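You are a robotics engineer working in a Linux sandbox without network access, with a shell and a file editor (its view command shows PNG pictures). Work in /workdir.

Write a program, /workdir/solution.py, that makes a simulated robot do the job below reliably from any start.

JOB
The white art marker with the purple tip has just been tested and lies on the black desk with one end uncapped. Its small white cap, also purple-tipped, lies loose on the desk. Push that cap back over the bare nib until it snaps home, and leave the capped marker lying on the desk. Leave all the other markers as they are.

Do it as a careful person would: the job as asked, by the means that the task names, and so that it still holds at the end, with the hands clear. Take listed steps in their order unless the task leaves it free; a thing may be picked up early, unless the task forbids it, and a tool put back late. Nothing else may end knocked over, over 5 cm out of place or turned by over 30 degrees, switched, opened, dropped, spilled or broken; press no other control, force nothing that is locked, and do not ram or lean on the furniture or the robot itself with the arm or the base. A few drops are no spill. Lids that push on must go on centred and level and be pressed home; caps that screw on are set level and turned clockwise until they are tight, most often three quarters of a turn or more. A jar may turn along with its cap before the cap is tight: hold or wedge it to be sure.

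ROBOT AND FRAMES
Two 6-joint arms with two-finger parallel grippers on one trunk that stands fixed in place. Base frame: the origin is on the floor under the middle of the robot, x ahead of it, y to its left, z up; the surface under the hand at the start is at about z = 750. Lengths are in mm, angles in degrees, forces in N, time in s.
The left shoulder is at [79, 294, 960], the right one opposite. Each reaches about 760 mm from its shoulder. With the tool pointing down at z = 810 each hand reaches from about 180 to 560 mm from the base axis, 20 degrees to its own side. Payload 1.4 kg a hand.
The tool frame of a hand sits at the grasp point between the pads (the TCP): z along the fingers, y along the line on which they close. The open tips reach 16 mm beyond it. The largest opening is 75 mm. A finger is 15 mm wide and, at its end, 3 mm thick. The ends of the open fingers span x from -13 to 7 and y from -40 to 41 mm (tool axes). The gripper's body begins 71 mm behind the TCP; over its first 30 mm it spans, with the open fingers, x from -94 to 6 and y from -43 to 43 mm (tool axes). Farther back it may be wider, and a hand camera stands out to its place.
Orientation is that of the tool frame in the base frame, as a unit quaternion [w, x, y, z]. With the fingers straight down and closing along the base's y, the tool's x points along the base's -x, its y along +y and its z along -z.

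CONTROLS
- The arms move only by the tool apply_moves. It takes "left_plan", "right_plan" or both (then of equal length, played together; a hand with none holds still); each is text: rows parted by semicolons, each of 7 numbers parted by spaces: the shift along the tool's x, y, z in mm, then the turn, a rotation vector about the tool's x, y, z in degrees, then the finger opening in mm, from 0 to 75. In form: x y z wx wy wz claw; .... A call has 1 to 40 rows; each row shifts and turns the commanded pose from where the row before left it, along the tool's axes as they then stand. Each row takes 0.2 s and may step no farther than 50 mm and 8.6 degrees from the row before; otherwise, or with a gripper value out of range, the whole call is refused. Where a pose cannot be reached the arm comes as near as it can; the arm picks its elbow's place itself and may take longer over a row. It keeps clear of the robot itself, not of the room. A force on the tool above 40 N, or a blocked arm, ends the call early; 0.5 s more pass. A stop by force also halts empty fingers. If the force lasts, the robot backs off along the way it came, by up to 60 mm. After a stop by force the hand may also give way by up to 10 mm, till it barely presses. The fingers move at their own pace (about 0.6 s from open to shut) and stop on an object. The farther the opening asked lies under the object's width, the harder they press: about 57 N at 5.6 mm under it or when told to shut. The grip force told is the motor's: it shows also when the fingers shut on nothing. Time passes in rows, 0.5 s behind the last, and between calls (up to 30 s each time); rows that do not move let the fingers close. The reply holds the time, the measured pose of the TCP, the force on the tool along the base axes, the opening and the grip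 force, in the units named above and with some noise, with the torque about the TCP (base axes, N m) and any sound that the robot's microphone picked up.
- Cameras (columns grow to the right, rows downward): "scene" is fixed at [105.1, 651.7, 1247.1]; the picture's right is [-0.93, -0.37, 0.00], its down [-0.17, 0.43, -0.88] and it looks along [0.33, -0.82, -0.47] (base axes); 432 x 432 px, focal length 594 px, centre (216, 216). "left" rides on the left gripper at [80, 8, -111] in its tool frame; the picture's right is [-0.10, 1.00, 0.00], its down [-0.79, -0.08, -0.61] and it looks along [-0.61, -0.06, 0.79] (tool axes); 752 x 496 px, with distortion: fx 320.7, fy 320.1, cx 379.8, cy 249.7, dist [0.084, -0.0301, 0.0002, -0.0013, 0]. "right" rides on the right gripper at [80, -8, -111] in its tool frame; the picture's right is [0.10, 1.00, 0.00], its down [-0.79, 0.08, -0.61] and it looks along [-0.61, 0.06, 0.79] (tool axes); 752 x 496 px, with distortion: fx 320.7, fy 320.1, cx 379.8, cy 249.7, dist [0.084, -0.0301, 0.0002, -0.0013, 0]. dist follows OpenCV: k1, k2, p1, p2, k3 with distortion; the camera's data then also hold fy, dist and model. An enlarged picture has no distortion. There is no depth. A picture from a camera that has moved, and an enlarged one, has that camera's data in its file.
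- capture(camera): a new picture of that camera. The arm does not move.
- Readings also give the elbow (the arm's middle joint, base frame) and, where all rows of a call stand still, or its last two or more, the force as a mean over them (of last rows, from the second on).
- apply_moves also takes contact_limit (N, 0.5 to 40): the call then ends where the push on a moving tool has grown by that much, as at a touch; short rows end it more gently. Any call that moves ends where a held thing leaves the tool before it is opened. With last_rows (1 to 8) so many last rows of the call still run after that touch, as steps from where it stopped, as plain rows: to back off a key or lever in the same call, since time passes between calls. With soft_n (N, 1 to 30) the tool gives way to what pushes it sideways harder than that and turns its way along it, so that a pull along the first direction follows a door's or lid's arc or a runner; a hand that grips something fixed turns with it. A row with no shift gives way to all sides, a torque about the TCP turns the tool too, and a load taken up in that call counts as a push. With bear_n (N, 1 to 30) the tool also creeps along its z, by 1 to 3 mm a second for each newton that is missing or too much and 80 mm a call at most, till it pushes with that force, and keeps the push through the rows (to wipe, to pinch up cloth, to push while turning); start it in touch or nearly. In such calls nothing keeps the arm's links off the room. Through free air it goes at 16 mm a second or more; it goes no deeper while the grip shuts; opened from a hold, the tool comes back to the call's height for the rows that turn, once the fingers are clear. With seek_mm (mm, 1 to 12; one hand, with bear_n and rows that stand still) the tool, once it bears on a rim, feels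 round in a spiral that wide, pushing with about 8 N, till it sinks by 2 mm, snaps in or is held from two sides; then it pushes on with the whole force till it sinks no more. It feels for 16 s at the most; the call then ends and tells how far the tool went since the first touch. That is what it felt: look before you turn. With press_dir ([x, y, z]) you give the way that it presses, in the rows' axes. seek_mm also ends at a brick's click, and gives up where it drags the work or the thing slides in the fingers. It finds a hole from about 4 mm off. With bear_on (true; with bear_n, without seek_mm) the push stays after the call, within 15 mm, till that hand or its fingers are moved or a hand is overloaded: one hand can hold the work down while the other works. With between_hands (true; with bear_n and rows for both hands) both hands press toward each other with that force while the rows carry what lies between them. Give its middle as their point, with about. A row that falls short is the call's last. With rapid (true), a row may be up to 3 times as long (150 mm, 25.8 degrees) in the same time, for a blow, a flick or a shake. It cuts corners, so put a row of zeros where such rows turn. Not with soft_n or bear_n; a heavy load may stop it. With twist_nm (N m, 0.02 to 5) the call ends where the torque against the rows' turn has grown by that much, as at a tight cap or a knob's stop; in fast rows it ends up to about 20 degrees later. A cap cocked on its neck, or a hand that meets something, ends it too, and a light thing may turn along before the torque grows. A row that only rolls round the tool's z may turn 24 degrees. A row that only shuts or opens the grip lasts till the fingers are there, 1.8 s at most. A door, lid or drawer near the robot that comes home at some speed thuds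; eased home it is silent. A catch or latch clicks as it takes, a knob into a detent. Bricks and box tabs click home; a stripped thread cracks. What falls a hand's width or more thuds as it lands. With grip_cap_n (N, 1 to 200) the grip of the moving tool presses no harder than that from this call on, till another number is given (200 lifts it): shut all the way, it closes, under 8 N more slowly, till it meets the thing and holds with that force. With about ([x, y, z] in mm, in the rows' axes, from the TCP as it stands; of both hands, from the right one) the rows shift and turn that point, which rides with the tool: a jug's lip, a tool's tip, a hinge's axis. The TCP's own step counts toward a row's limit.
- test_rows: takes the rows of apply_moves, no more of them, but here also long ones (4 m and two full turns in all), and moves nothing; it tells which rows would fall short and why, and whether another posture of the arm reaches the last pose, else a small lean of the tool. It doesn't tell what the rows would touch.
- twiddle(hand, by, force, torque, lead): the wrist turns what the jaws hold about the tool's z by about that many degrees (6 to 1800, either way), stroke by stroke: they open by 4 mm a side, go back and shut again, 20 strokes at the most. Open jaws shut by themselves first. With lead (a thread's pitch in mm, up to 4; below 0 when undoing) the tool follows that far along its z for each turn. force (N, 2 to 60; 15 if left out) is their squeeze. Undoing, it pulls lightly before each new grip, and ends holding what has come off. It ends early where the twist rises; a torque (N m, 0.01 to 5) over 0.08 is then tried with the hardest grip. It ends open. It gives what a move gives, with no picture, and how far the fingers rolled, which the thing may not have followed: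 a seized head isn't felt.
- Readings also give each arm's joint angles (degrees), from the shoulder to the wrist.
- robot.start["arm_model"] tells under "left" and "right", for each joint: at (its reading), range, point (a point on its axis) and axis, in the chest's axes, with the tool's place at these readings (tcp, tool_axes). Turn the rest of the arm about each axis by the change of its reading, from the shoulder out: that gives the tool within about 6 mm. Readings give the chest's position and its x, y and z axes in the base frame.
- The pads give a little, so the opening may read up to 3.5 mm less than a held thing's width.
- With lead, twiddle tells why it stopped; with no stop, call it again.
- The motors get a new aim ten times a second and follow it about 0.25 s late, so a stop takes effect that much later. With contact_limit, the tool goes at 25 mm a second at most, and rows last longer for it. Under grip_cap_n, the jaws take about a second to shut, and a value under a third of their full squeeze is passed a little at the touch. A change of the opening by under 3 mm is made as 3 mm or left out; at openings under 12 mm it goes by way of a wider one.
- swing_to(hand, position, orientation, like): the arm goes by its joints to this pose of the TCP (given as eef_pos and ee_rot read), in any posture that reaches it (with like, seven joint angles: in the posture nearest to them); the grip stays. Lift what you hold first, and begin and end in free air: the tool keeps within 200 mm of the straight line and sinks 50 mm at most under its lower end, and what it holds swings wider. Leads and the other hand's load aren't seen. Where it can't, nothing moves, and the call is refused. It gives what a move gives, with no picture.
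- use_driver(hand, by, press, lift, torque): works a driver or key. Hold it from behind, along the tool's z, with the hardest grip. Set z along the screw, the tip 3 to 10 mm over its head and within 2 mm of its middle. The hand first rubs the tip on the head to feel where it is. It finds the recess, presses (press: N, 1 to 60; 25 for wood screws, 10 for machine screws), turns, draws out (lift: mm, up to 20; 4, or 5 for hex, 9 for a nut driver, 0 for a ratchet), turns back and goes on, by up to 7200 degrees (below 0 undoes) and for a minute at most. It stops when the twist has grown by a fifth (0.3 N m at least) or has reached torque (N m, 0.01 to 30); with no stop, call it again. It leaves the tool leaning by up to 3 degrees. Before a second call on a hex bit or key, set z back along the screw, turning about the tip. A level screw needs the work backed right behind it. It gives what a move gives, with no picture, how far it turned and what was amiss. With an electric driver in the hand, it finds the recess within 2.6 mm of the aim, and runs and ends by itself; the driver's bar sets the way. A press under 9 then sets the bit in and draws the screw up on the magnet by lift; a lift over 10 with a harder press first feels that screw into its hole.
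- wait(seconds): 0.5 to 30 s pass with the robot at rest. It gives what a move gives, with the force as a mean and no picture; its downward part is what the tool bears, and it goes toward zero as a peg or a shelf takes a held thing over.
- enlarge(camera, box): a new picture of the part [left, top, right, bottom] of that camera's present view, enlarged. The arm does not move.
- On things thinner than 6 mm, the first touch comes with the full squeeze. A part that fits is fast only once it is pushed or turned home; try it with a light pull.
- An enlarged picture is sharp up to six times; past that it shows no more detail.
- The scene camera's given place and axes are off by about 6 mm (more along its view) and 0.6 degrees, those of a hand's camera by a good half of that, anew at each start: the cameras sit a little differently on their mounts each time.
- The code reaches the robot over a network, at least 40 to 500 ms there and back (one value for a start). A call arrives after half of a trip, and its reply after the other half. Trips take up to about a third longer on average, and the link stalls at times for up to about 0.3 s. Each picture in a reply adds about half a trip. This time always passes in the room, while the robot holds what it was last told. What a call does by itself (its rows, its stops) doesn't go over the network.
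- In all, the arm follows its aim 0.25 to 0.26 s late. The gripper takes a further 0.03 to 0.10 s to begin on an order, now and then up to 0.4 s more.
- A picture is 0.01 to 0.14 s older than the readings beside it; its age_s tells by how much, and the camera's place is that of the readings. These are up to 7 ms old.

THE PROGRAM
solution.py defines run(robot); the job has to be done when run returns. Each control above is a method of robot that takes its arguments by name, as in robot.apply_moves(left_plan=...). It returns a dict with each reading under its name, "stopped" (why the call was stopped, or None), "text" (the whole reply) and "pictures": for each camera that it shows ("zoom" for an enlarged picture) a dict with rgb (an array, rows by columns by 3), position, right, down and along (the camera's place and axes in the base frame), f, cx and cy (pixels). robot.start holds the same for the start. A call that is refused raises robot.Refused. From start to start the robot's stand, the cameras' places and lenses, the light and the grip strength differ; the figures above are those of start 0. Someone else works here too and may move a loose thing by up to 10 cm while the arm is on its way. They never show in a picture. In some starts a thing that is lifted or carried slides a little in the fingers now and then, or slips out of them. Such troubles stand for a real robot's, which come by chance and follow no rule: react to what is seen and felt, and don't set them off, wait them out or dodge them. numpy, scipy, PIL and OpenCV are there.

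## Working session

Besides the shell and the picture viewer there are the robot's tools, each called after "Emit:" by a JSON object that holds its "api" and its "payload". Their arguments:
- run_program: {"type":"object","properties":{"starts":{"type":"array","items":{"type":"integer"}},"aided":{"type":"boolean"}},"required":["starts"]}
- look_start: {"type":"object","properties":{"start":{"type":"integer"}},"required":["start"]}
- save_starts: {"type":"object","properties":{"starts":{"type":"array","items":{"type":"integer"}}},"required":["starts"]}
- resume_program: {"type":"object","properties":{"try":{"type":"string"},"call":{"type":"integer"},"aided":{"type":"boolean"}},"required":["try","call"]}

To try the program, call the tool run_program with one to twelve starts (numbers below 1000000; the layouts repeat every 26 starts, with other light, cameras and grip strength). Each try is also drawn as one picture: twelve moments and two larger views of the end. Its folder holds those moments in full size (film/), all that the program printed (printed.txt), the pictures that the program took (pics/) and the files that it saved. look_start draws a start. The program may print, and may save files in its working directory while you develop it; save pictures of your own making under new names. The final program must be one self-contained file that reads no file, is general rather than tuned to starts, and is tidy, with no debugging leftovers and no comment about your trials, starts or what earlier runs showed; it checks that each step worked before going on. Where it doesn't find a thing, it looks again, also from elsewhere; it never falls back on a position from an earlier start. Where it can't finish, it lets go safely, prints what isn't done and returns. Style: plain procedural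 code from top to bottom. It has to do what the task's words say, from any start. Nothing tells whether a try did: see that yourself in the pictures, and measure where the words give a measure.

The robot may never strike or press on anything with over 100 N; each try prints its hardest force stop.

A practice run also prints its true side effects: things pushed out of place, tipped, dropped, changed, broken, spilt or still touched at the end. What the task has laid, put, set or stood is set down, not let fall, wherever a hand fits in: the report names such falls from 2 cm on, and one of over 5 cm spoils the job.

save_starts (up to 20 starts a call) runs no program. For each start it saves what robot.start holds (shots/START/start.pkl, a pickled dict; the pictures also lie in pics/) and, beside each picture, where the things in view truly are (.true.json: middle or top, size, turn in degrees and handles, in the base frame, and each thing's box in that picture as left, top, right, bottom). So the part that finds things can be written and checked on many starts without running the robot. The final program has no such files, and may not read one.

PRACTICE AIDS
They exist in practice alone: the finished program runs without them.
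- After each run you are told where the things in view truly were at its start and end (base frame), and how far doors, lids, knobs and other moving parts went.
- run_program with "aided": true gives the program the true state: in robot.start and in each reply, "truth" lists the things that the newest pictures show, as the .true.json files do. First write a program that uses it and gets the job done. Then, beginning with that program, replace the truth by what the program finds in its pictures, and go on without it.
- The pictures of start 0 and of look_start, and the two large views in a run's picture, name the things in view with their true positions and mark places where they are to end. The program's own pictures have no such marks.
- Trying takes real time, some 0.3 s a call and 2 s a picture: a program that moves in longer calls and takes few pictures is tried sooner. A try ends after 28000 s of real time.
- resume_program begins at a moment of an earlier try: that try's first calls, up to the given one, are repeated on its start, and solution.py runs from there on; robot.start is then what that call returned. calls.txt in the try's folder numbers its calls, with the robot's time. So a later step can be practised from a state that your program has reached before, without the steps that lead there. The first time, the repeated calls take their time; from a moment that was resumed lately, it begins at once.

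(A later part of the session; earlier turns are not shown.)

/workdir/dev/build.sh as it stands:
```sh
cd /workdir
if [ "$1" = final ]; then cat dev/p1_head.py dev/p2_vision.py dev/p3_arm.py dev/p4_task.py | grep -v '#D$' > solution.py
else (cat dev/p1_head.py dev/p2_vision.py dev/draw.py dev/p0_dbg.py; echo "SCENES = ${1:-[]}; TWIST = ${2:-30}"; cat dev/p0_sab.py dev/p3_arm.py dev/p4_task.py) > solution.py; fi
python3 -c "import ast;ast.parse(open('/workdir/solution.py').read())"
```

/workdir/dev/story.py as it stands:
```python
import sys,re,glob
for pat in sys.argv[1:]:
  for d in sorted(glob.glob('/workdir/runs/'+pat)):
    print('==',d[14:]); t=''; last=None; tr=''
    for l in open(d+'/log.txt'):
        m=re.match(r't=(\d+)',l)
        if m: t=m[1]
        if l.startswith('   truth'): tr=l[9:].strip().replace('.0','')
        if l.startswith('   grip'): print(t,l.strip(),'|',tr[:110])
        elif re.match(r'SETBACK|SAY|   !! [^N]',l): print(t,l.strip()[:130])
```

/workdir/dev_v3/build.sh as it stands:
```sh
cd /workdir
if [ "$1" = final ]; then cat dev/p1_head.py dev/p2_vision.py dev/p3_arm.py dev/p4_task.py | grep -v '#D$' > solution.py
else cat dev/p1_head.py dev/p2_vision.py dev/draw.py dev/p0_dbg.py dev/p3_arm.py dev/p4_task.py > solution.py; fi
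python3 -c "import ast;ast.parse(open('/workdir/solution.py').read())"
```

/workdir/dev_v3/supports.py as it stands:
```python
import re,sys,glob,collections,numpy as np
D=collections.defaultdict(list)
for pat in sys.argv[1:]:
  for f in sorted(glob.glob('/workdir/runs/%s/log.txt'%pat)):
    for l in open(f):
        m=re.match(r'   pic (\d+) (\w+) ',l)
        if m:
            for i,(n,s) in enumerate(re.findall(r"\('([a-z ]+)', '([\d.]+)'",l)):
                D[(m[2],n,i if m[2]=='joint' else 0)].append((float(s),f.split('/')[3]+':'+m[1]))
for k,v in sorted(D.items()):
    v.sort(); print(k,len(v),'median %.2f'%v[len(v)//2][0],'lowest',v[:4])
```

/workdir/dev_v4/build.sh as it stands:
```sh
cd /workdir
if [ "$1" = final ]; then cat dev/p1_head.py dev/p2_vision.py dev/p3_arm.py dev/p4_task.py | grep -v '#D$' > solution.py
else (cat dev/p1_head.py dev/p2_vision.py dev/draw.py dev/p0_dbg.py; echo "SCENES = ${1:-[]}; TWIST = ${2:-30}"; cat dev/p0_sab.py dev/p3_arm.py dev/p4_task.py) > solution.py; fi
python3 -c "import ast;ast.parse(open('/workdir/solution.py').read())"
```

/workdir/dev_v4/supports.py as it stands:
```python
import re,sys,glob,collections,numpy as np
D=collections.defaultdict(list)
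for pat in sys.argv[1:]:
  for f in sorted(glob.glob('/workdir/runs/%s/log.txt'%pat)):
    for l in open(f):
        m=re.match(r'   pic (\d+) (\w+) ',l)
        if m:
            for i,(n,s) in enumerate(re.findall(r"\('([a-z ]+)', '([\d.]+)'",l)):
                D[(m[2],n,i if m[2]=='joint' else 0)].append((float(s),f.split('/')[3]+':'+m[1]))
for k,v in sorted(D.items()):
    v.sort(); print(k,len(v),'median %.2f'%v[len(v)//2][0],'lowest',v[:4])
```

Emit:
{"api": "run_program", "payload": {"starts": [26,27,29,30,32,33], "aided": true}}

```text
start 26: the program ran to its end; ended at 352 s after 227 calls; force stops 0; side effects: none; picture: runs/014_start26/film.png
truly, at the start (base frame, mm): purple-tipped art marker middle [350.0, 130.0, 757.0], turned -90.0 degrees; fine end cap middle [330.0, 10.0, 765.0], turned -90.0 degrees; chisel end cap middle [290.0, 130.0, 757.0], turned 90.0 degrees; spare paper sheet middle [525.0, -151.0, 750.0], its own corners [[423.0, 0.0, 750.0], [418.0, -297.0, 750.0], [628.0, -301.0, 750.0], [633.0, -4.0, 750.0]], 100% lying open; paper sheet middle [528.0, -148.0, 750.0], its own corners [[423.0, 0.0, 750.0], [423.0, -297.0, 752.0], [633.0, -296.0, 752.0], [633.0, 1.0, 750.0]], 100% lying open; chisel end cap middle [651.0, -102.0, 757.0], turned 92.0 degrees; chisel end cap middle [651.0, -118.0, 757.0], turned 92.0 degrees; chisel end cap middle [651.0, -86.0, 757.0], turned 93.0 degrees; chisel end cap middle [650.0, -70.0, 757.0], turned 94.0 degrees; chisel end cap middle [651.0, -150.0, 757.0], turned 92.0 degrees; chisel end cap middle [650.0, -54.0, 757.0], turned 94.0 degrees; chisel end cap middle [654.0, -134.0, 757.0], turned 92.0 degrees; chisel end cap middle [650.0, -38.0, 757.0], turned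 94.0 degrees; chisel end cap middle [653.0, -166.0, 757.0], turned 92.0 degrees; chisel end cap middle [652.0, -182.0, 757.0], turned 91.0 degrees; chisel end cap middle [651.0, -198.0, 757.0], turned 91.0 degrees
truly, at the end (base frame, mm): purple-tipped art marker middle [347.0, 129.0, 757.0], turned -90.0 degrees; fine end cap middle [408.0, 128.0, 757.0], turned 90.0 degrees; chisel end cap middle [287.0, 129.0, 757.0], turned 90.0 degrees; front pen pot middle [530.0, -428.0, 807.0], turned -55.0 degrees; spare paper sheet middle [525.0, -151.0, 750.0], its own corners [[423.0, 0.0, 750.0], [418.0, -297.0, 750.0], [628.0, -301.0, 750.0], [633.0, -4.0, 750.0]], 100% lying open; paper sheet middle [528.0, -148.0, 750.0], its own corners [[423.0, 0.0, 750.0], [423.0, -297.0, 752.0], [633.0, -296.0, 752.0], [633.0, 1.0, 750.0]], 100% lying open; back pen pot middle [627.0, -408.0, 807.0], turned -70.0 degrees; chisel end cap middle [650.0, -246.0, 757.0], turned 91.0 degrees; chisel end cap middle [650.0, -230.0, 757.0], turned 91.0 degrees; chisel end cap middle [650.0, -214.0, 757.0], turned 91.0 degrees; small whiteboard middle [545.0, 562.0, 754.0], turned -87.0 degrees; chisel end cap middle [651.0, -198.0, 757.0], turned 91.0 degrees; red-capped Inkwold pocket-clip whiteboard marker middle [699.0, -279.0, 758.0], turned -89.0 degrees; black-capped Inkwold pocket-clip whiteboard marker middle [704.0, -296.0, 758.0], turned -89.0 degrees; blue-capped Inkwold pocket-clip whiteboard marker middle [704.0, -261.0, 758.0], turned -89.0 degrees; pink-tipped art marker middle [710.0, -244.0, 757.0], turned -89.0 degrees
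t=13 TEST SCENE ('drop', 'cap', (2, 3, 3, 4, 6))
t=111 TEST DROP cap [382.4 109.4 871.1]
t=114 Trying again: the cap has left the fingers.
The cap is home and the marker lies on the desk.

start 27: the program ran to its end; ended at 334 s after 213 calls; force stops 0; side effects: none; picture: runs/014_start27/film.png
truly, at the start (base frame, mm): purple-tipped art marker middle [400.0, 80.0, 757.0], turned -90.0 degrees; fine end cap middle [380.0, -40.0, 765.0], turned -90.0 degrees; chisel end cap middle [340.0, 80.0, 757.0], turned 90.0 degrees; spare paper sheet middle [575.0, -200.0, 750.0], its own corners [[473.0, -50.0, 750.0], [468.0, -347.0, 750.0], [678.0, -351.0, 750.0], [683.0, -54.0, 750.0]], 100% lying open; paper sheet middle [578.0, -198.0, 750.0], its own corners [[473.0, -50.0, 750.0], [474.0, -347.0, 752.0], [683.0, -346.0, 752.0], [683.0, -49.0, 750.0]], 100% lying open; chisel end cap middle [700.0, -88.0, 757.0], turned 94.0 degrees; chisel end cap middle [700.0, -104.0, 757.0], turned 94.0 degrees; chisel end cap middle [700.0, -120.0, 757.0], turned 94.0 degrees; chisel end cap middle [699.0, -56.0, 757.0], turned 94.0 degrees; chisel end cap middle [701.0, -136.0, 757.0], turned 93.0 degrees; chisel end cap middle [701.0, -152.0, 757.0], turned 92.0 degrees; chisel end cap middle [701.0, -168.0, 757.0], turned 92.0 degrees; small whiteboard middle [595.0, 512.0, 754.0], turned -87.0 degrees; chisel end cap middle [704.0, -184.0, 757.0], turned 92.0 degrees; chisel end cap middle [701.0, -200.0, 757.0], turned 92.0 degrees; chisel end cap middle [703.0, -216.0, 757.0], turned 92.0 degrees
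truly, at the end (base frame, mm): purple-tipped art marker middle [398.0, 77.0, 757.0], turned -91.0 degrees; chisel end cap middle [338.0, 79.0, 757.0], turned 89.0 degrees; spare paper sheet middle [575.0, -200.0, 750.0], its own corners [[473.0, -50.0, 750.0], [468.0, -347.0, 750.0], [678.0, -351.0, 750.0], [683.0, -54.0, 750.0]], 100% lying open; fine end cap middle [458.0, 77.0, 758.0], turned -91.0 degrees; paper sheet middle [578.0, -198.0, 750.0], its own corners [[473.0, -50.0, 750.0], [474.0, -347.0, 752.0], [683.0, -346.0, 752.0], [683.0, -49.0, 750.0]], 100% lying open; front pen pot middle [580.0, -478.0, 807.0], turned -55.0 degrees; small whiteboard middle [595.0, 512.0, 754.0], turned -87.0 degrees; back pen pot middle [678.0, -457.0, 807.0], turned -70.0 degrees; navy-capped Dolmiska whiteboard marker middle [678.0, -473.0, 816.0], turned -90.0 degrees; red-capped Inkwold pocket-clip whiteboard marker middle [749.0, -328.0, 758.0], turned -89.0 degrees; black-capped Inkwold pocket-clip whiteboard marker middle [754.0, -346.0, 758.0], turned -89.0 degrees
t=14 TEST SCENE ('drop', 'cap', (2, 3, 3, 4, 6))
t=114 TEST DROP cap [381.9  78.4 872.6]
t=120 Trying again: the cap has left the fingers.
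The cap is home and the marker lies on the desk.

start 29: the program ran to its end; ended at 341 s after 201 calls; force stops 0; side effects: none; picture: runs/014_start29/film.png
truly, at the start (base frame, mm): purple-tipped art marker middle [350.0, 130.0, 757.0], turned -90.0 degrees; fine end cap middle [330.0, 10.0, 765.0], turned -90.0 degrees; chisel end cap middle [290.0, 130.0, 757.0], turned 90.0 degrees; spare paper sheet middle [525.0, -151.0, 750.0], its own corners [[423.0, 0.0, 750.0], [418.0, -297.0, 750.0], [628.0, -301.0, 750.0], [633.0, -4.0, 750.0]], 100% lying open; paper sheet middle [528.0, -148.0, 750.0], its own corners [[423.0, 0.0, 750.0], [423.0, -297.0, 752.0], [633.0, -296.0, 752.0], [633.0, 1.0, 750.0]], 100% lying open; chisel end cap middle [650.0, -38.0, 757.0], turned 94.0 degrees; chisel end cap middle [650.0, -54.0, 757.0], turned 94.0 degrees; chisel end cap middle [649.0, -6.0, 757.0], turned 94.0 degrees; chisel end cap middle [650.0, -70.0, 757.0], turned 94.0 degrees; chisel end cap middle [651.0, -86.0, 757.0], turned 93.0 degrees; chisel end cap middle [651.0, -102.0, 757.0], turned 92.0 degrees; chisel end cap middle [651.0, -118.0, 757.0], turned 92.0 degrees; chisel end cap middle [654.0, -134.0, 757.0], turned 92.0 degrees; chisel end cap middle [651.0, -150.0, 757.0], turned 92.0 degrees; chisel end cap middle [653.0, -166.0, 757.0], turned 92.0 degrees; chisel end cap middle [652.0, -182.0, 757.0], turned 91.0 degrees
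truly, at the end (base frame, mm): purple-tipped art marker middle [350.0, 130.0, 757.0], turned -90.0 degrees; chisel end cap middle [290.0, 130.0, 757.0], turned 90.0 degrees; fine end cap middle [410.0, 130.0, 757.0], turned -90.0 degrees; front pen pot middle [530.0, -428.0, 807.0], turned -55.0 degrees; spare paper sheet middle [525.0, -151.0, 750.0], its own corners [[423.0, 0.0, 750.0], [418.0, -297.0, 750.0], [628.0, -301.0, 750.0], [633.0, -4.0, 750.0]], 100% lying open; paper sheet middle [528.0, -148.0, 750.0], its own corners [[423.0, 0.0, 750.0], [423.0, -297.0, 752.0], [633.0, -296.0, 752.0], [633.0, 1.0, 750.0]], 100% lying open; back pen pot middle [627.0, -408.0, 807.0], turned -70.0 degrees; chisel end cap middle [650.0, -246.0, 757.0], turned 91.0 degrees; chisel end cap middle [650.0, -230.0, 757.0], turned 91.0 degrees; chisel end cap middle [650.0, -214.0, 757.0], turned 91.0 degrees; small whiteboard middle [545.0, 562.0, 754.0], turned -87.0 degrees; chisel end cap middle [651.0, -198.0, 757.0], turned 91.0 degrees; chisel end cap middle [652.0, -182.0, 757.0], turned 91.0 degrees; chisel end cap middle [653.0, -166.0, 757.0], turned 92.0 degrees; chisel end cap middle [651.0, -150.0, 757.0], turned 92.0 degrees; red-capped Inkwold pocket-clip whiteboard marker middle [699.0, -279.0, 758.0], turned -89.0 degrees
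t=14 TEST SCENE ('drop', 'cap', (2, 3, 3, 4, 6))
t=115 TEST DROP cap [388.4  36.6 888.6]
t=119 Trying again: the cap has left the fingers.
The cap is home and the marker lies on the desk.

start 30: the program ran to its end; ended at 310 s after 203 calls; force stops 0; side effects: none; picture: runs/014_start30/film.png
truly, at the start (base frame, mm): purple-tipped art marker middle [400.0, 80.0, 757.0], turned -90.0 degrees; fine end cap middle [380.0, -40.0, 765.0], turned -90.0 degrees; chisel end cap middle [340.0, 80.0, 757.0], turned 90.0 degrees; spare paper sheet middle [575.0, -201.0, 750.0], its own corners [[473.0, -50.0, 750.0], [468.0, -347.0, 750.0], [678.0, -351.0, 750.0], [683.0, -54.0, 750.0]], 100% lying open; paper sheet middle [578.0, -198.0, 750.0], its own corners [[473.0, -50.0, 750.0], [473.0, -347.0, 752.0], [683.0, -346.0, 752.0], [683.0, -49.0, 750.0]], 100% lying open; chisel end cap middle [700.0, -88.0, 757.0], turned 94.0 degrees; chisel end cap middle [700.0, -104.0, 757.0], turned 94.0 degrees; chisel end cap middle [699.0, -56.0, 757.0], turned 94.0 degrees; chisel end cap middle [700.0, -120.0, 757.0], turned 94.0 degrees; chisel end cap middle [701.0, -136.0, 757.0], turned 93.0 degrees; chisel end cap middle [701.0, -152.0, 757.0], turned 92.0 degrees; chisel end cap middle [701.0, -168.0, 757.0], turned 92.0 degrees; chisel end cap middle [704.0, -184.0, 757.0], turned 92.0 degrees; chisel end cap middle [701.0, -200.0, 757.0], turned 92.0 degrees
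truly, at the end (base frame, mm): purple-tipped art marker middle [400.0, 81.0, 757.0], turned -90.0 degrees; chisel end cap middle [340.0, 81.0, 757.0], turned 90.0 degrees; fine end cap middle [460.0, 82.0, 757.0], turned 91.0 degrees; spare paper sheet middle [575.0, -201.0, 750.0], its own corners [[473.0, -50.0, 750.0], [468.0, -347.0, 750.0], [678.0, -351.0, 750.0], [683.0, -54.0, 750.0]], 100% lying open; paper sheet middle [578.0, -198.0, 750.0], its own corners [[473.0, -50.0, 750.0], [473.0, -347.0, 752.0], [683.0, -346.0, 752.0], [683.0, -49.0, 750.0]], 100% lying open; front pen pot middle [580.0, -478.0, 807.0], turned -55.0 degrees; small whiteboard middle [595.0, 512.0, 754.0], turned -87.0 degrees; back pen pot middle [677.0, -458.0, 807.0], turned -70.0 degrees; navy-capped Dolmiska whiteboard marker middle [678.0, -473.0, 816.0], turned -90.0 degrees; chisel end cap middle [700.0, -296.0, 757.0], turned 91.0 degrees; chisel end cap middle [700.0, -280.0, 757.0], turned 91.0 degrees; chisel end cap middle [700.0, -264.0, 757.0], turned 91.0 degrees; chisel end cap middle [701.0, -248.0, 757.0], turned 91.0 degrees; marker cap middle [703.0, -481.0, 868.0], turned -90.0 degrees; red-capped Inkwold pocket-clip whiteboard marker middle [749.0, -329.0, 758.0], turned -89.0 degrees; blue-capped Inkwold pocket-clip whiteboard marker middle [754.0, -311.0, 758.0], turned -89.0 degrees
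t=14 TEST SCENE ('drop', 'cap', (2, 3, 3, 4, 6))
t=106 TEST DROP cap [388.1  34.8 886.1]
t=109 Trying again: the cap has left the fingers.
The cap is home and the marker lies on the desk.

start 32: the program ran to its end; ended at 278 s after 187 calls; force stops 0; side effects: none; picture: runs/014_start32/film.png
truly, at the start (base frame, mm): purple-tipped art marker middle [350.0, 130.0, 757.0], turned -90.0 degrees; fine end cap middle [330.0, 10.0, 765.0], turned -90.0 degrees; chisel end cap middle [290.0, 130.0, 757.0], turned 90.0 degrees; spare paper sheet middle [525.0, -151.0, 750.0], its own corners [[423.0, 0.0, 750.0], [418.0, -297.0, 750.0], [628.0, -301.0, 750.0], [633.0, -4.0, 750.0]], 100% lying open; paper sheet middle [528.0, -148.0, 750.0], its own corners [[423.0, 0.0, 750.0], [423.0, -297.0, 752.0], [633.0, -296.0, 752.0], [633.0, 1.0, 750.0]], 100% lying open; chisel end cap middle [649.0, -6.0, 757.0], turned 94.0 degrees; chisel end cap middle [650.0, -38.0, 757.0], turned 94.0 degrees; chisel end cap middle [650.0, -54.0, 757.0], turned 94.0 degrees; chisel end cap middle [650.0, -70.0, 757.0], turned 94.0 degrees; chisel end cap middle [651.0, -86.0, 757.0], turned 93.0 degrees; chisel end cap middle [651.0, -102.0, 757.0], turned 92.0 degrees; chisel end cap middle [651.0, -118.0, 757.0], turned 92.0 degrees; black-capped Inkwold whiteboard marker middle [696.0, 33.0, 758.0], turned -86.0 degrees; chisel end cap middle [654.0, -134.0, 757.0], turned 92.0 degrees; chisel end cap middle [651.0, -150.0, 757.0], turned 92.0 degrees; chisel end cap middle [653.0, -166.0, 757.0], turned 92.0 degrees
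truly, at the end (base frame, mm): purple-tipped art marker middle [349.0, 129.0, 758.0], turned -90.0 degrees; fine end cap middle [409.0, 129.0, 758.0], turned -91.0 degrees; chisel end cap middle [289.0, 129.0, 757.0], turned 90.0 degrees; front pen pot middle [530.0, -428.0, 807.0], turned -55.0 degrees; spare paper sheet middle [525.0, -151.0, 750.0], its own corners [[423.0, 0.0, 750.0], [418.0, -297.0, 750.0], [628.0, -301.0, 750.0], [633.0, -4.0, 750.0]], 100% lying open; paper sheet middle [528.0, -148.0, 750.0], its own corners [[423.0, 0.0, 750.0], [423.0, -297.0, 752.0], [633.0, -296.0, 752.0], [633.0, 1.0, 750.0]], 100% lying open; navy-capped Dolmiska whiteboard marker middle [628.0, -423.0, 816.0], turned -90.0 degrees; back pen pot middle [627.0, -408.0, 807.0], turned -70.0 degrees; chisel end cap middle [650.0, -246.0, 757.0], turned 91.0 degrees; chisel end cap middle [650.0, -230.0, 757.0], turned 91.0 degrees; chisel end cap middle [650.0, -214.0, 757.0], turned 91.0 degrees; small whiteboard middle [545.0, 562.0, 754.0], turned -87.0 degrees; red-capped Inkwold pocket-clip whiteboard marker middle [699.0, -279.0, 758.0], turned -89.0 degrees; black-capped Inkwold pocket-clip whiteboard marker middle [704.0, -296.0, 758.0], turned -89.0 degrees; blue-capped Inkwold pocket-clip whiteboard marker middle [704.0, -261.0, 758.0], turned -89.0 degrees; chisel end cap middle [651.0, -118.0, 757.0], turned 92.0 degrees
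t=13 TEST SCENE ('drop', 'cap', (2, 3, 3, 4, 6))
t=100 TEST DROP cap [320.4  11.2 814.8]
t=109 Trying again: the cap has left the fingers.
The cap is home and the marker lies on the desk.

start 33: the program ran to its end; ended at 308 s after 205 calls; force stops 0; side effects: none; picture: runs/014_start33/film.png
truly, at the start (base frame, mm): purple-tipped art marker middle [400.0, 80.0, 757.0], turned -90.0 degrees; fine end cap middle [380.0, -40.0, 765.0], turned -90.0 degrees; chisel end cap middle [340.0, 80.0, 757.0], turned 90.0 degrees; spare paper sheet middle [575.0, -200.0, 750.0], its own corners [[473.0, -50.0, 750.0], [468.0, -347.0, 750.0], [678.0, -351.0, 750.0], [683.0, -54.0, 750.0]], 100% lying open; paper sheet middle [578.0, -198.0, 750.0], its own corners [[473.0, -50.0, 750.0], [474.0, -347.0, 752.0], [683.0, -346.0, 752.0], [683.0, -49.0, 750.0]], 100% lying open; chisel end cap middle [700.0, -88.0, 757.0], turned 94.0 degrees; chisel end cap middle [700.0, -104.0, 757.0], turned 94.0 degrees; chisel end cap middle [699.0, -56.0, 757.0], turned 94.0 degrees; chisel end cap middle [701.0, -248.0, 757.0], turned 91.0 degrees
truly, at the end (base frame, mm): purple-tipped art marker middle [400.0, 82.0, 757.0], turned -90.0 degrees; chisel end cap middle [340.0, 81.0, 757.0], turned 90.0 degrees; spare paper sheet middle [575.0, -200.0, 750.0], its own corners [[473.0, -50.0, 750.0], [468.0, -347.0, 750.0], [678.0, -351.0, 750.0], [683.0, -54.0, 750.0]], 100% lying open; fine end cap middle [460.0, 82.0, 757.0], turned 90.0 degrees; paper sheet middle [578.0, -198.0, 750.0], its own corners [[473.0, -50.0, 750.0], [474.0, -347.0, 752.0], [683.0, -346.0, 752.0], [683.0, -49.0, 750.0]], 100% lying open; front pen pot middle [580.0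, -478.0, 807.0], turned -55.0 degrees; small whiteboard middle [595.0, 512.0, 754.0], turned -87.0 degrees; back pen pot middle [678.0, -457.0, 807.0], turned -70.0 degrees; chisel end cap middle [700.0, -296.0, 757.0], turned 91.0 degrees; chisel end cap middle [700.0, -280.0, 757.0], turned 91.0 degrees; chisel end cap middle [700.0, -264.0, 757.0], turned 91.0 degrees; chisel end cap middle [701.0, -248.0, 757.0], turned 91.0 degrees; chisel end cap middle [702.0, -232.0, 757.0], turned 91.0 degrees; chisel end cap middle [703.0, -216.0, 757.0], turned 92.0 degrees; chisel end cap middle [701.0, -200.0, 757.0], turned 92.0 degrees; marker cap middle [703.0, -481.0, 868.0], turned -90.0 degrees
t=14 TEST SCENE ('drop', 'cap', (2, 3, 3, 4, 6))
t=106 TEST DROP cap [387.7  35.3 889.4]
t=109 Trying again: the cap has left the fingers.
The cap is home and the marker lies on the desk.
```

```bash
cd /workdir; cp solution.py dev/good_014.py; python3 dev/story.py '014_*' | grep -v "marker (0" | sed "s/('purple[^)]*), //" | cut -c1-130; python3 dev/supports.py '014_*' | cut -c1-200; bash dev/build.sh '[("drop","marker",(2,3,12,14,16)),("drop","capped marker",(1,2,3,10,11,12))]'
```

```text
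== 014_start26
13 SAY TEST SCENE ('drop', 'cap', (2, 3, 3, 4, 6))
78 grip right cap (-1, 1, 25.0, 11.0, 255) | [('fine e', [330, 10, 765], -90, 0)]
110 SAY TEST DROP cap [382.4 109.4 871.1]
114 SETBACK the cap has left the fingers
129 grip right cap None | [('fine e', [430, 95, 757], 72, 90)]
152 grip left cap (0, 1, 90.0, 15.5, None) | [('fine e', [430, 95, 757], 72, 90)]
185 grip right cap (0, 1, 58.0, 15.0, None) | [('fine e', [356, 41, 758], -129, 90)]
222 grip right cap (-1, 1, 25.0, 11.0, 255) | [('fine e', [366, -66, 765], 7, 0)]
== 014_start27
14 SAY TEST SCENE ('drop', 'cap', (2, 3, 3, 4, 6))
84 grip right cap (-1, 1, 25.0, 11.0, 240) | [('fine e', [380, -40, 765], -90, 0)]
114 SAY TEST DROP cap [381.9  78.4 872.6]
119 SETBACK the cap has left the fingers
135 grip right cap (0, -1, 132.0, 15.5, None) | [('fine e', [420, 213, 757], -10, 90)]
182 grip right cap (0, 1, 58.0, 15.0, None) | [('fine e', [355, -62, 758], 35, 90)]
221 grip right cap (-1, 1, 25.0, 11.0, 255) | [('fine e', [365, -54, 765], -155, 0)]
== 014_start29
13 SAY TEST SCENE ('drop', 'cap', (2, 3, 3, 4, 6))
86 grip right cap (-1, 1, 25.0, 11.0, 255) | [('fine e', [330, 10, 765], -90, 0)]
115 SAY TEST DROP cap [388.4  36.6 888.6]
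118 SETBACK the cap has left the fingers
134 grip right cap (0, -1, 132.0, 15.5, None) | [('fine e', [536, 61, 758], -86, 90)]
184 grip right cap (0, 1, 58.0, 15.0, None) | [('fine e', [354, -61, 758], -139, 90)]
222 grip right cap (-1, 1, 25.0, 11.0, 255) | [('fine e', [362, -56, 765], -108, 0)]
== 014_start30
14 SAY TEST SCENE ('drop', 'cap', (2, 3, 3, 4, 6))
79 grip right cap (-1, 1, 25.0, 11.0, 240) | [('fine e', [380, -40, 765], -90, 0)]
106 SAY TEST DROP cap [388.1  34.8 886.1]
109 SETBACK the cap has left the fingers
124 grip right cap (0, -1, 120.0, 15.5, None) | [('fine e', [510, 38, 758], -92, 90)]
168 grip right cap (0, 1, 58.0, 15.0, None) | [('fine e', [362, -51, 758], 36, 90)]
204 grip right cap (-1, 1, 25.0, 11.0, 255) | [('fine e', [353, -55, 765], 163, 0)]
== 014_start32
13 SAY TEST SCENE ('drop', 'cap', (2, 3, 3, 4, 6))
80 grip right cap (-1, 1, 25.0, 11.0, 255) | [('fine e', [330, 10, 765], -90, 0)]
99 SAY TEST DROP cap [320.4  11.2 814.8]
108 SETBACK the cap has left the fingers
127 grip right cap (0, 1, 58.0, 15.0, None) | [('fine e', [351, 18, 758], -110, 90)]
164 grip right cap (-1, 1, 25.0, 11.0, 255) | [('fine e', [367, -59, 765], -141, 0)]
== 014_start33
13 SAY TEST SCENE ('drop', 'cap', (2, 3, 3, 4, 6))
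80 grip right cap (-1, 1, 25.0, 11.0, 240) | [('fine e', [380, -40, 765], -90, 0)]
106 SAY TEST DROP cap [387.7  35.3 889.4]
109 SETBACK the cap has left the fingers
132 grip right cap (0, 1, 90.0, 15.5, None) | [('fine e', [366, 46, 758], 103, 90)]
164 grip right cap (0, 1, 58.0, 15.0, None) | [('fine e', [361, -48, 758], 38, 90)]
203 grip right cap (-1, 1, 25.0, 11.0, 255) | [('fine e', [363, -48, 765], 62, 0)]
('cap', 'cap', 0) 33 median 1.00 lowest [(0.5, '014_start26:28'), (0.9, '014_start26:25'), (0.94, '014_start33:35'), (0.95, '014_start27:37')]
('check', 'cap', 0) 6 median 0.94 lowest [(0.84, '014_start32:64'), (0.85, '014_start27:70'), (0.91, '014_start26:74'), (0.94, '014_start30:66')]
('close', 'cap', 0) 108 median 0.97 lowest [(0.68, '014_start33:31'), (0.71, '014_start29:28'), (0.74, '014_start27:31'), (0.74, '014_start27:32')]
('close', 'capped marker', 0) 25 median 0.87 lowest [(0.73, '014_start27:72'), (0.82, '014_start29:65'), (0.82, '014_start32:67'), (0.83, '014_start32:68')]
('close', 'marker', 0) 50 median 0.85 lowest [(0.7, '014_start32:5'), (0.71, '014_start27:4'), (0.72, '014_start27:5'), (0.72, '014_start32:4')]
('inhand', 'cap', 0) 45 median 0.79 lowest [(0.26, '014_start27:45'), (0.29, '014_start33:43'), (0.39, '014_start29:40'), (0.5, '014_start33:32')]
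('inhand', 'capped marker', 0) 24 median 0.80 lowest [(0.69, '014_start29:62'), (0.69, '014_start32:63'), (0.7, '014_start29:64'), (0.71, '014_start27:71')]
('inhand', 'marker', 0) 32 median 0.76 lowest [(0.63, '014_start27:9'), (0.64, '014_start27:8'), (0.69, '014_start29:8'), (0.71, '014_start29:48')]
('joint', 'cap', 0) 52 median 0.77 lowest [(0.65, '014_start29:60'), (0.66, '014_start27:63'), (0.66, '014_start27:65'), (0.66, '014_start29:58')]
('joint', 'cap', 1) 37 median 0.94 lowest [(0.81, '014_start30:64'), (0.83, '014_start26:72'), (0.83, '014_start29:59'), (0.83, '014_start29:61')]
('joint', 'marker', 0) 37 median 0.85 lowest [(0.78, '014_start27:66'), (0.79, '014_start27:68'), (0.8, '014_start32:50'), (0.81, '014_start29:61')]
('joint', 'marker', 1) 52 median 0.80 lowest [(0.62, '014_start30:61'), (0.64, '014_start30:63'), (0.66, '014_start26:67'), (0.7, '014_start30:53')]
('survey', 'marker', 0) 6 median 0.80 lowest [(0.66, '014_start32:1'), (0.77, '014_start27:1'), (0.77, '014_start29:1'), (0.8, '014_start33:1')]
```

Emit:
{"api": "run_program", "payload": {"starts": [34,35,36,37,38,39], "aided": true}}

```text
start 34: the program ran to its end; ended at 249 s after 123 calls; force stops 0; side effects: none; picture: runs/015_start34/film.png
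truly, at the start (base frame, mm): purple-tipped art marker middle [350.0, 80.0, 757.0], turned -90.0 degrees; chisel end cap middle [290.0, 80.0, 757.0], turned 90.0 degrees; fine end cap middle [330.0, -40.0, 765.0], turned -90.0 degrees; spare paper sheet middle [525.0, -201.0, 750.0], its own corners [[423.0, -50.0, 750.0], [418.0, -347.0, 750.0], [628.0, -351.0, 750.0], [633.0, -54.0, 750.0]], 100% lying open; paper sheet middle [528.0, -198.0, 750.0], its own corners [[423.0, -50.0, 750.0], [423.0, -347.0, 752.0], [633.0, -346.0, 752.0], [633.0, -49.0, 750.0]], 100% lying open; chisel end cap middle [649.0, -56.0, 757.0], turned 94.0 degrees; black-capped Inkwold whiteboard marker middle [696.0, -17.0, 758.0], turned -86.0 degrees; small whiteboard middle [545.0, 512.0, 754.0], turned -87.0 degrees; chisel end cap middle [650.0, -88.0, 757.0], turned 94.0 degrees; navy-capped Dolmiska whiteboard marker middle [698.0, -35.0, 758.0], turned -86.0 degrees; chisel end cap middle [650.0, -104.0, 757.0], turned 94.0 degrees
truly, at the end (base frame, mm): purple-tipped art marker middle [349.0, 81.0, 757.0], turned 90.0 degrees; spare paper sheet middle [525.0, -201.0, 750.0], its own corners [[423.0, -50.0, 750.0], [418.0, -347.0, 750.0], [628.0, -351.0, 750.0], [633.0, -54.0, 750.0]], 100% lying open; paper sheet middle [528.0, -198.0, 750.0], its own corners [[423.0, -50.0, 750.0], [423.0, -347.0, 752.0], [633.0, -346.0, 752.0], [633.0, -49.0, 750.0]], 100% lying open; front pen pot middle [530.0, -478.0, 807.0], turned -55.0 degrees; fine end cap middle [410.0, 81.0, 757.0], turned -90.0 degrees; chisel end cap middle [289.0, 81.0, 757.0], turned -90.0 degrees; small whiteboard middle [545.0, 512.0, 754.0], turned -87.0 degrees; back pen pot middle [627.0, -458.0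, 807.0], turned -70.0 degrees; navy-capped Dolmiska whiteboard marker middle [628.0, -473.0, 816.0], turned -90.0 degrees; chisel end cap middle [650.0, -296.0, 757.0], turned 91.0 degrees; chisel end cap middle [650.0, -280.0, 757.0], turned 91.0 degrees; chisel end cap middle [650.0, -264.0, 757.0], turned 91.0 degrees; chisel end cap middle [651.0, -248.0, 757.0], turned 91.0 degrees; chisel end cap middle [652.0, -232.0, 757.0], turned 91.0 degrees; marker cap middle [653.0, -481.0, 868.0], turned -90.0 degrees; chisel end cap middle [652.0, -216.0, 757.0], turned 92.0 degrees
t=15 TEST SCENE ('drop', 'marker', (2, 3, 12, 14, 16))
t=54 TEST DROP marker [363.  212.2 792.4]
t=59 Trying again: the marker has left the fingers.
The cap is home and the marker lies on the desk.

start 35: the program ran to its end; ended at 214 s after 119 calls; force stops 0; side effects: none; picture: runs/015_start35/film.png
truly, at the start (base frame, mm): purple-tipped art marker middle [350.0, 130.0, 757.0], turned -90.0 degrees; fine end cap middle [330.0, 10.0, 765.0], turned -90.0 degrees; chisel end cap middle [290.0, 130.0, 757.0], turned 90.0 degrees; spare paper sheet middle [525.0, -150.0, 750.0], its own corners [[423.0, 0.0, 750.0], [418.0, -297.0, 750.0], [628.0, -301.0, 750.0], [633.0, -4.0, 750.0]], 100% lying open; paper sheet middle [528.0, -148.0, 750.0], its own corners [[423.0, 0.0, 750.0], [424.0, -297.0, 752.0], [633.0, -296.0, 752.0], [633.0, 1.0, 750.0]], 100% lying open; chisel end cap middle [649.0, -6.0, 757.0], turned 94.0 degrees; chisel end cap middle [650.0, -38.0, 757.0], turned 94.0 degrees; chisel end cap middle [650.0, -54.0, 757.0], turned 94.0 degrees; chisel end cap middle [650.0, -70.0, 757.0], turned 94.0 degrees
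truly, at the end (base frame, mm): purple-tipped art marker middle [348.0, 131.0, 757.0], turned -90.0 degrees; fine end cap middle [409.0, 131.0, 757.0], turned -90.0 degrees; front pen pot middle [530.0, -428.0, 807.0], turned -55.0 degrees; chisel end cap middle [288.0, 131.0, 757.0], turned 90.0 degrees; spare paper sheet middle [525.0, -150.0, 750.0], its own corners [[423.0, 0.0, 750.0], [418.0, -297.0, 750.0], [628.0, -301.0, 750.0], [633.0, -4.0, 750.0]], 100% lying open; paper sheet middle [528.0, -148.0, 750.0], its own corners [[423.0, 0.0, 750.0], [424.0, -297.0, 752.0], [633.0, -296.0, 752.0], [633.0, 1.0, 750.0]], 100% lying open; back pen pot middle [628.0, -407.0, 807.0], turned -70.0 degrees; chisel end cap middle [650.0, -246.0, 757.0], turned 91.0 degrees; chisel end cap middle [650.0, -230.0, 757.0], turned 91.0 degrees; chisel end cap middle [650.0, -214.0, 757.0], turned 91.0 degrees; small whiteboard middle [545.0, 562.0, 754.0], turned -87.0 degrees; red-capped Inkwold pocket-clip whiteboard marker middle [699.0, -278.0, 758.0], turned -89.0 degrees; black-capped Inkwold pocket-clip whiteboard marker middle [704.0, -296.0, 758.0], turned -89.0 degrees; blue-capped Inkwold pocket-clip whiteboard marker middle [704.0, -261.0, 758.0], turned -89.0 degrees; pink-tipped art marker middle [710.0, -244.0, 757.0], turned -89.0 degrees; teal-tipped art marker middle [710.0, -228.0, 757.0], turned -89.0 degrees
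t=15 TEST SCENE ('drop', 'capped marker', (1, 2, 3, 10, 11, 12))
t=201 TEST DROP capped marker [338.  124.1 769.3]
The cap is home and the marker lies on the desk.

start 36: the program ran to its end; ended at 579 s after 314 calls; force stops 0; side effects: none; picture: runs/015_start36/film.png
truly, at the start (base frame, mm): purple-tipped art marker middle [400.0, 80.0, 757.0], turned -90.0 degrees; chisel end cap middle [340.0, 80.0, 757.0], turned 90.0 degrees; fine end cap middle [380.0, -40.0, 765.0], turned -90.0 degrees; spare paper sheet middle [575.0, -201.0, 750.0], its own corners [[473.0, -50.0, 750.0], [468.0, -347.0, 750.0], [678.0, -351.0, 750.0], [683.0, -54.0, 750.0]], 100% lying open; paper sheet middle [578.0, -198.0, 750.0], its own corners [[473.0, -50.0, 750.0], [473.0, -347.0, 752.0], [683.0, -346.0, 752.0], [683.0, -49.0, 750.0]], 100% lying open; chisel end cap middle [699.0, -56.0, 757.0], turned 94.0 degrees; chisel end cap middle [700.0, -120.0, 757.0], turned 94.0 degrees; chisel end cap middle [700.0, -104.0, 757.0], turned 94.0 degrees; chisel end cap middle [700.0, -88.0, 757.0], turned 94.0 degrees; chisel end cap middle [701.0, -136.0, 757.0], turned 93.0 degrees; chisel end cap middle [701.0, -152.0, 757.0], turned 92.0 degrees; chisel end cap middle [701.0, -168.0, 757.0], turned 92.0 degrees; chisel end cap middle [704.0, -184.0, 757.0], turned 92.0 degrees; chisel end cap middle [701.0, -200.0, 757.0], turned 92.0 degrees; black-capped Inkwold whiteboard marker middle [746.0, -17.0, 758.0], turned -86.0 degrees; chisel end cap middle [702.0, -216.0, 757.0], turned 92.0 degrees
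truly, at the end (base frame, mm): purple-tipped art marker middle [400.0, 80.0, 757.0], turned -90.0 degrees; fine end cap middle [339.0, 80.0, 757.0], turned -90.0 degrees; chisel end cap middle [460.0, 80.0, 757.0], turned 90.0 degrees; spare paper sheet middle [575.0, -201.0, 750.0], its own corners [[473.0, -50.0, 750.0], [468.0, -347.0, 750.0], [678.0, -351.0, 750.0], [683.0, -54.0, 750.0]], 100% lying open; paper sheet middle [578.0, -198.0, 750.0], its own corners [[473.0, -50.0, 750.0], [473.0, -347.0, 752.0], [683.0, -346.0, 752.0], [683.0, -49.0, 750.0]], 100% lying open; front pen pot middle [580.0, -478.0, 807.0], turned -55.0 degrees; small whiteboard middle [595.0, 512.0, 754.0], turned -87.0 degrees; back pen pot middle [677.0, -458.0, 807.0], turned -70.0 degrees; navy-capped Dolmiska whiteboard marker middle [678.0, -473.0, 816.0], turned -90.0 degrees; chisel end cap middle [700.0, -296.0, 757.0], turned 91.0 degrees; chisel end cap middle [700.0, -280.0, 757.0], turned 91.0 degrees; chisel end cap middle [700.0, -264.0, 757.0], turned 91.0 degrees; chisel end cap middle [701.0, -248.0, 757.0], turned 91.0 degrees; chisel end cap middle [702.0, -232.0, 757.0], turned 91.0 degrees; chisel end cap middle [702.0, -216.0, 757.0], turned 92.0 degrees; chisel end cap middle [701.0, -200.0, 757.0], turned 92.0 degrees
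t=14 TEST SCENE ('drop', 'marker', (2, 3, 12, 14, 16))
t=129 TEST DROP marker [389.3 178.6 818.4]
t=142 Trying again: the cap has come off again.
t=152 Trying again: the marker has left the fingers.
t=233 Trying again: the cap was not found.
t=280 Trying again: the cap was not found.
t=323 Trying again: the cap was not found.
t=368 Trying again: the cap was not found.
t=417 Trying again: the cap was not found.
t=464 Trying again: the cap was not found.
t=513 Trying again: the cap was not found.
Not done: the cap is not on the marker.

start 37: the program ran to its end; ended at 220 s after 119 calls; force stops 0; side effects: none; picture: runs/015_start37/film.png
truly, at the start (base frame, mm): purple-tipped art marker middle [350.0, 80.0, 757.0], turned -90.0 degrees; fine end cap middle [330.0, -40.0, 765.0], turned -90.0 degrees; chisel end cap middle [290.0, 80.0, 757.0], turned 90.0 degrees; spare paper sheet middle [525.0, -201.0, 750.0], its own corners [[423.0, -50.0, 750.0], [418.0, -347.0, 750.0], [628.0, -351.0, 750.0], [633.0, -54.0, 750.0]], 100% lying open; paper sheet middle [528.0, -198.0, 750.0], its own corners [[423.0, -50.0, 750.0], [423.0, -347.0, 752.0], [633.0, -346.0, 752.0], [633.0, -49.0, 750.0]], 100% lying open; chisel end cap middle [650.0, -120.0, 757.0], turned 94.0 degrees; chisel end cap middle [650.0, -104.0, 757.0], turned 94.0 degrees; chisel end cap middle [650.0, -88.0, 757.0], turned 94.0 degrees; chisel end cap middle [651.0, -136.0, 757.0], turned 93.0 degrees; chisel end cap middle [651.0, -152.0, 757.0], turned 92.0 degrees; chisel end cap middle [651.0, -168.0, 757.0], turned 92.0 degrees; chisel end cap middle [649.0, -56.0, 757.0], turned 94.0 degrees; chisel end cap middle [654.0, -184.0, 757.0], turned 92.0 degrees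; chisel end cap middle [651.0, -200.0, 757.0], turned 92.0 degrees; chisel end cap middle [652.0, -216.0, 757.0], turned 92.0 degrees; chisel end cap middle [652.0, -232.0, 757.0], turned 91.0 degrees
truly, at the end (base frame, mm): purple-tipped art marker middle [350.0, 81.0, 757.0], turned -90.0 degrees; spare paper sheet middle [525.0, -201.0, 750.0], its own corners [[423.0, -50.0, 750.0], [418.0, -347.0, 750.0], [628.0, -351.0, 750.0], [633.0, -54.0, 750.0]], 100% lying open; paper sheet middle [528.0, -198.0, 750.0], its own corners [[423.0, -50.0, 750.0], [423.0, -347.0, 752.0], [633.0, -346.0, 752.0], [633.0, -49.0, 750.0]], 100% lying open; front pen pot middle [530.0, -478.0, 807.0], turned -55.0 degrees; chisel end cap middle [290.0, 82.0, 757.0], turned 90.0 degrees; fine end cap middle [410.0, 81.0, 757.0], turned -90.0 degrees; small whiteboard middle [545.0, 512.0, 754.0], turned -87.0 degrees; back pen pot middle [627.0, -458.0, 807.0], turned -70.0 degrees; navy-capped Dolmiska whiteboard marker middle [628.0, -473.0, 816.0], turned -90.0 degrees; chisel end cap middle [650.0, -296.0, 757.0], turned 91.0 degrees; chisel end cap middle [650.0, -280.0, 757.0], turned 91.0 degrees; chisel end cap middle [650.0, -264.0, 757.0], turned 91.0 degrees; chisel end cap middle [651.0, -248.0, 757.0], turned 91.0 degrees; chisel end cap middle [652.0, -232.0, 757.0], turned 91.0 degrees; chisel end cap middle [652.0, -216.0, 757.0], turned 92.0 degrees; marker cap middle [653.0, -481.0, 868.0], turned -90.0 degrees
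t=14 TEST SCENE ('drop', 'marker', (2, 3, 12, 14, 16))
t=50 TEST DROP marker [363.2 212.8 792.4]
t=53 Trying again: the marker has left the fingers.
The cap is home and the marker lies on the desk.

start 38: the program ran to its end; ended at 220 s after 118 calls; force stops 0; side effects: none; picture: runs/015_start38/film.png
truly, at the start (base frame, mm): purple-tipped art marker middle [350.0, 130.0, 757.0], turned -90.0 degrees; fine end cap middle [330.0, 10.0, 765.0], turned -90.0 degrees; chisel end cap middle [290.0, 130.0, 757.0], turned 90.0 degrees; spare paper sheet middle [525.0, -151.0, 750.0], its own corners [[423.0, 0.0, 750.0], [418.0, -297.0, 750.0], [628.0, -301.0, 750.0], [633.0, -4.0, 750.0]], 100% lying open; paper sheet middle [528.0, -148.0, 750.0], its own corners [[423.0, 0.0, 750.0], [423.0, -297.0, 752.0], [633.0, -296.0, 752.0], [633.0, 1.0, 750.0]], 100% lying open; small whiteboard middle [545.0, 562.0, 754.0], turned -87.0 degrees; chisel end cap middle [650.0, -38.0, 757.0], turned 94.0 degrees; chisel end cap middle [649.0, -6.0, 757.0], turned 94.0 degrees; chisel end cap middle [651.0, -102.0, 757.0], turned 92.0 degrees; chisel end cap middle [651.0, -118.0, 757.0], turned 92.0 degrees; chisel end cap middle [654.0, -134.0, 757.0], turned 92.0 degrees; chisel end cap middle [651.0, -150.0, 757.0], turned 92.0 degrees; chisel end cap middle [653.0, -166.0, 757.0], turned 92.0 degrees; chisel end cap middle [652.0, -182.0, 757.0], turned 91.0 degrees; chisel end cap middle [651.0, -198.0, 757.0], turned 91.0 degrees; black-capped Inkwold whiteboard marker middle [696.0, 33.0, 758.0], turned -86.0 degrees
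truly, at the end (base frame, mm): purple-tipped art marker middle [349.0, 131.0, 758.0], turned -90.0 degrees; chisel end cap middle [289.0, 131.0, 758.0], turned 90.0 degrees; fine end cap middle [409.0, 131.0, 758.0], turned -90.0 degrees; front pen pot middle [530.0, -428.0, 807.0], turned -55.0 degrees; spare paper sheet middle [525.0, -151.0, 750.0], its own corners [[423.0, 0.0, 750.0], [418.0, -297.0, 750.0], [628.0, -301.0, 750.0], [633.0, -4.0, 750.0]], 100% lying open; paper sheet middle [528.0, -148.0, 750.0], its own corners [[423.0, 0.0, 750.0], [423.0, -297.0, 752.0], [633.0, -296.0, 752.0], [633.0, 1.0, 750.0]], 100% lying open; back pen pot middle [627.0, -408.0, 807.0], turned -70.0 degrees; chisel end cap middle [650.0, -246.0, 757.0], turned 91.0 degrees; chisel end cap middle [650.0, -230.0, 757.0], turned 91.0 degrees; chisel end cap middle [650.0, -214.0, 757.0], turned 91.0 degrees; small whiteboard middle [545.0, 562.0, 754.0], turned -87.0 degrees; red-capped Inkwold pocket-clip whiteboard marker middle [699.0, -279.0, 758.0], turned -89.0 degrees; black-capped Inkwold pocket-clip whiteboard marker middle [704.0, -296.0, 758.0], turned -89.0 degrees; blue-capped Inkwold pocket-clip whiteboard marker middle [704.0, -261.0, 758.0], turned -89.0 degrees; pink-tipped art marker middle [710.0, -244.0, 757.0], turned -89.0 degrees; teal-tipped art marker middle [710.0, -228.0, 757.0], turned -89.0 degrees
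t=14 TEST SCENE ('drop', 'capped marker', (1, 2, 3, 10, 11, 12))
t=165 TEST DROP capped marker [385.5 183.2 819. ]
t=170 Trying again: the capped marker has left the fingers.
The cap is home and the marker lies on the desk.

start 39: the program ran to its end; ended at 252 s after 141 calls; force stops 0; side effects: none; picture: runs/015_start39/film.png
truly, at the start (base frame, mm): purple-tipped art marker middle [400.0, 80.0, 757.0], turned -90.0 degrees; fine end cap middle [380.0, -40.0, 765.0], turned -90.0 degrees; chisel end cap middle [340.0, 80.0, 757.0], turned 90.0 degrees; spare paper sheet middle [575.0, -201.0, 750.0], its own corners [[473.0, -50.0, 750.0], [468.0, -347.0, 750.0], [678.0, -351.0, 750.0], [683.0, -54.0, 750.0]], 100% lying open; paper sheet middle [578.0, -198.0, 750.0], its own corners [[473.0, -50.0, 750.0], [473.0, -347.0, 752.0], [683.0, -346.0, 752.0], [683.0, -49.0, 750.0]], 100% lying open
truly, at the end (base frame, mm): purple-tipped art marker middle [397.0, 79.0, 757.0], turned -91.0 degrees; chisel end cap middle [337.0, 80.0, 757.0], turned 89.0 degrees; spare paper sheet middle [575.0, -201.0, 750.0], its own corners [[473.0, -50.0, 750.0], [468.0, -347.0, 750.0], [678.0, -351.0, 750.0], [683.0, -54.0, 750.0]], 100% lying open; fine end cap middle [458.0, 78.0, 757.0], turned -91.0 degrees; paper sheet middle [578.0, -198.0, 750.0], its own corners [[473.0, -50.0, 750.0], [473.0, -347.0, 752.0], [683.0, -346.0, 752.0], [683.0, -49.0, 750.0]], 100% lying open; front pen pot middle [580.0, -478.0, 807.0], turned -55.0 degrees; small whiteboard middle [595.0, 512.0, 754.0], turned -87.0 degrees; back pen pot middle [677.0, -458.0, 807.0], turned -70.0 degrees; chisel end cap middle [700.0, -296.0, 757.0], turned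 91.0 degrees; chisel end cap middle [700.0, -280.0, 757.0], turned 91.0 degrees; chisel end cap middle [700.0, -264.0, 757.0], turned 91.0 degrees; chisel end cap middle [701.0, -248.0, 757.0], turned 91.0 degrees; chisel end cap middle [702.0, -232.0, 757.0], turned 91.0 degrees; red-capped Inkwold pocket-clip whiteboard marker middle [749.0, -329.0, 758.0], turned -89.0 degrees; blue-capped Inkwold pocket-clip whiteboard marker middle [754.0, -311.0, 758.0], turned -89.0 degrees; black-capped Inkwold pocket-clip whiteboard marker middle [754.0, -346.0, 758.0], turned -89.0 degrees
t=15 TEST SCENE ('drop', 'capped marker', (1, 2, 3, 10, 11, 12))
t=210 TEST DROP capped marker [390.7  80.9 790.2]
t=214 Trying again: the capped marker has left the fingers.
The cap is home and the marker lies on the desk.
```

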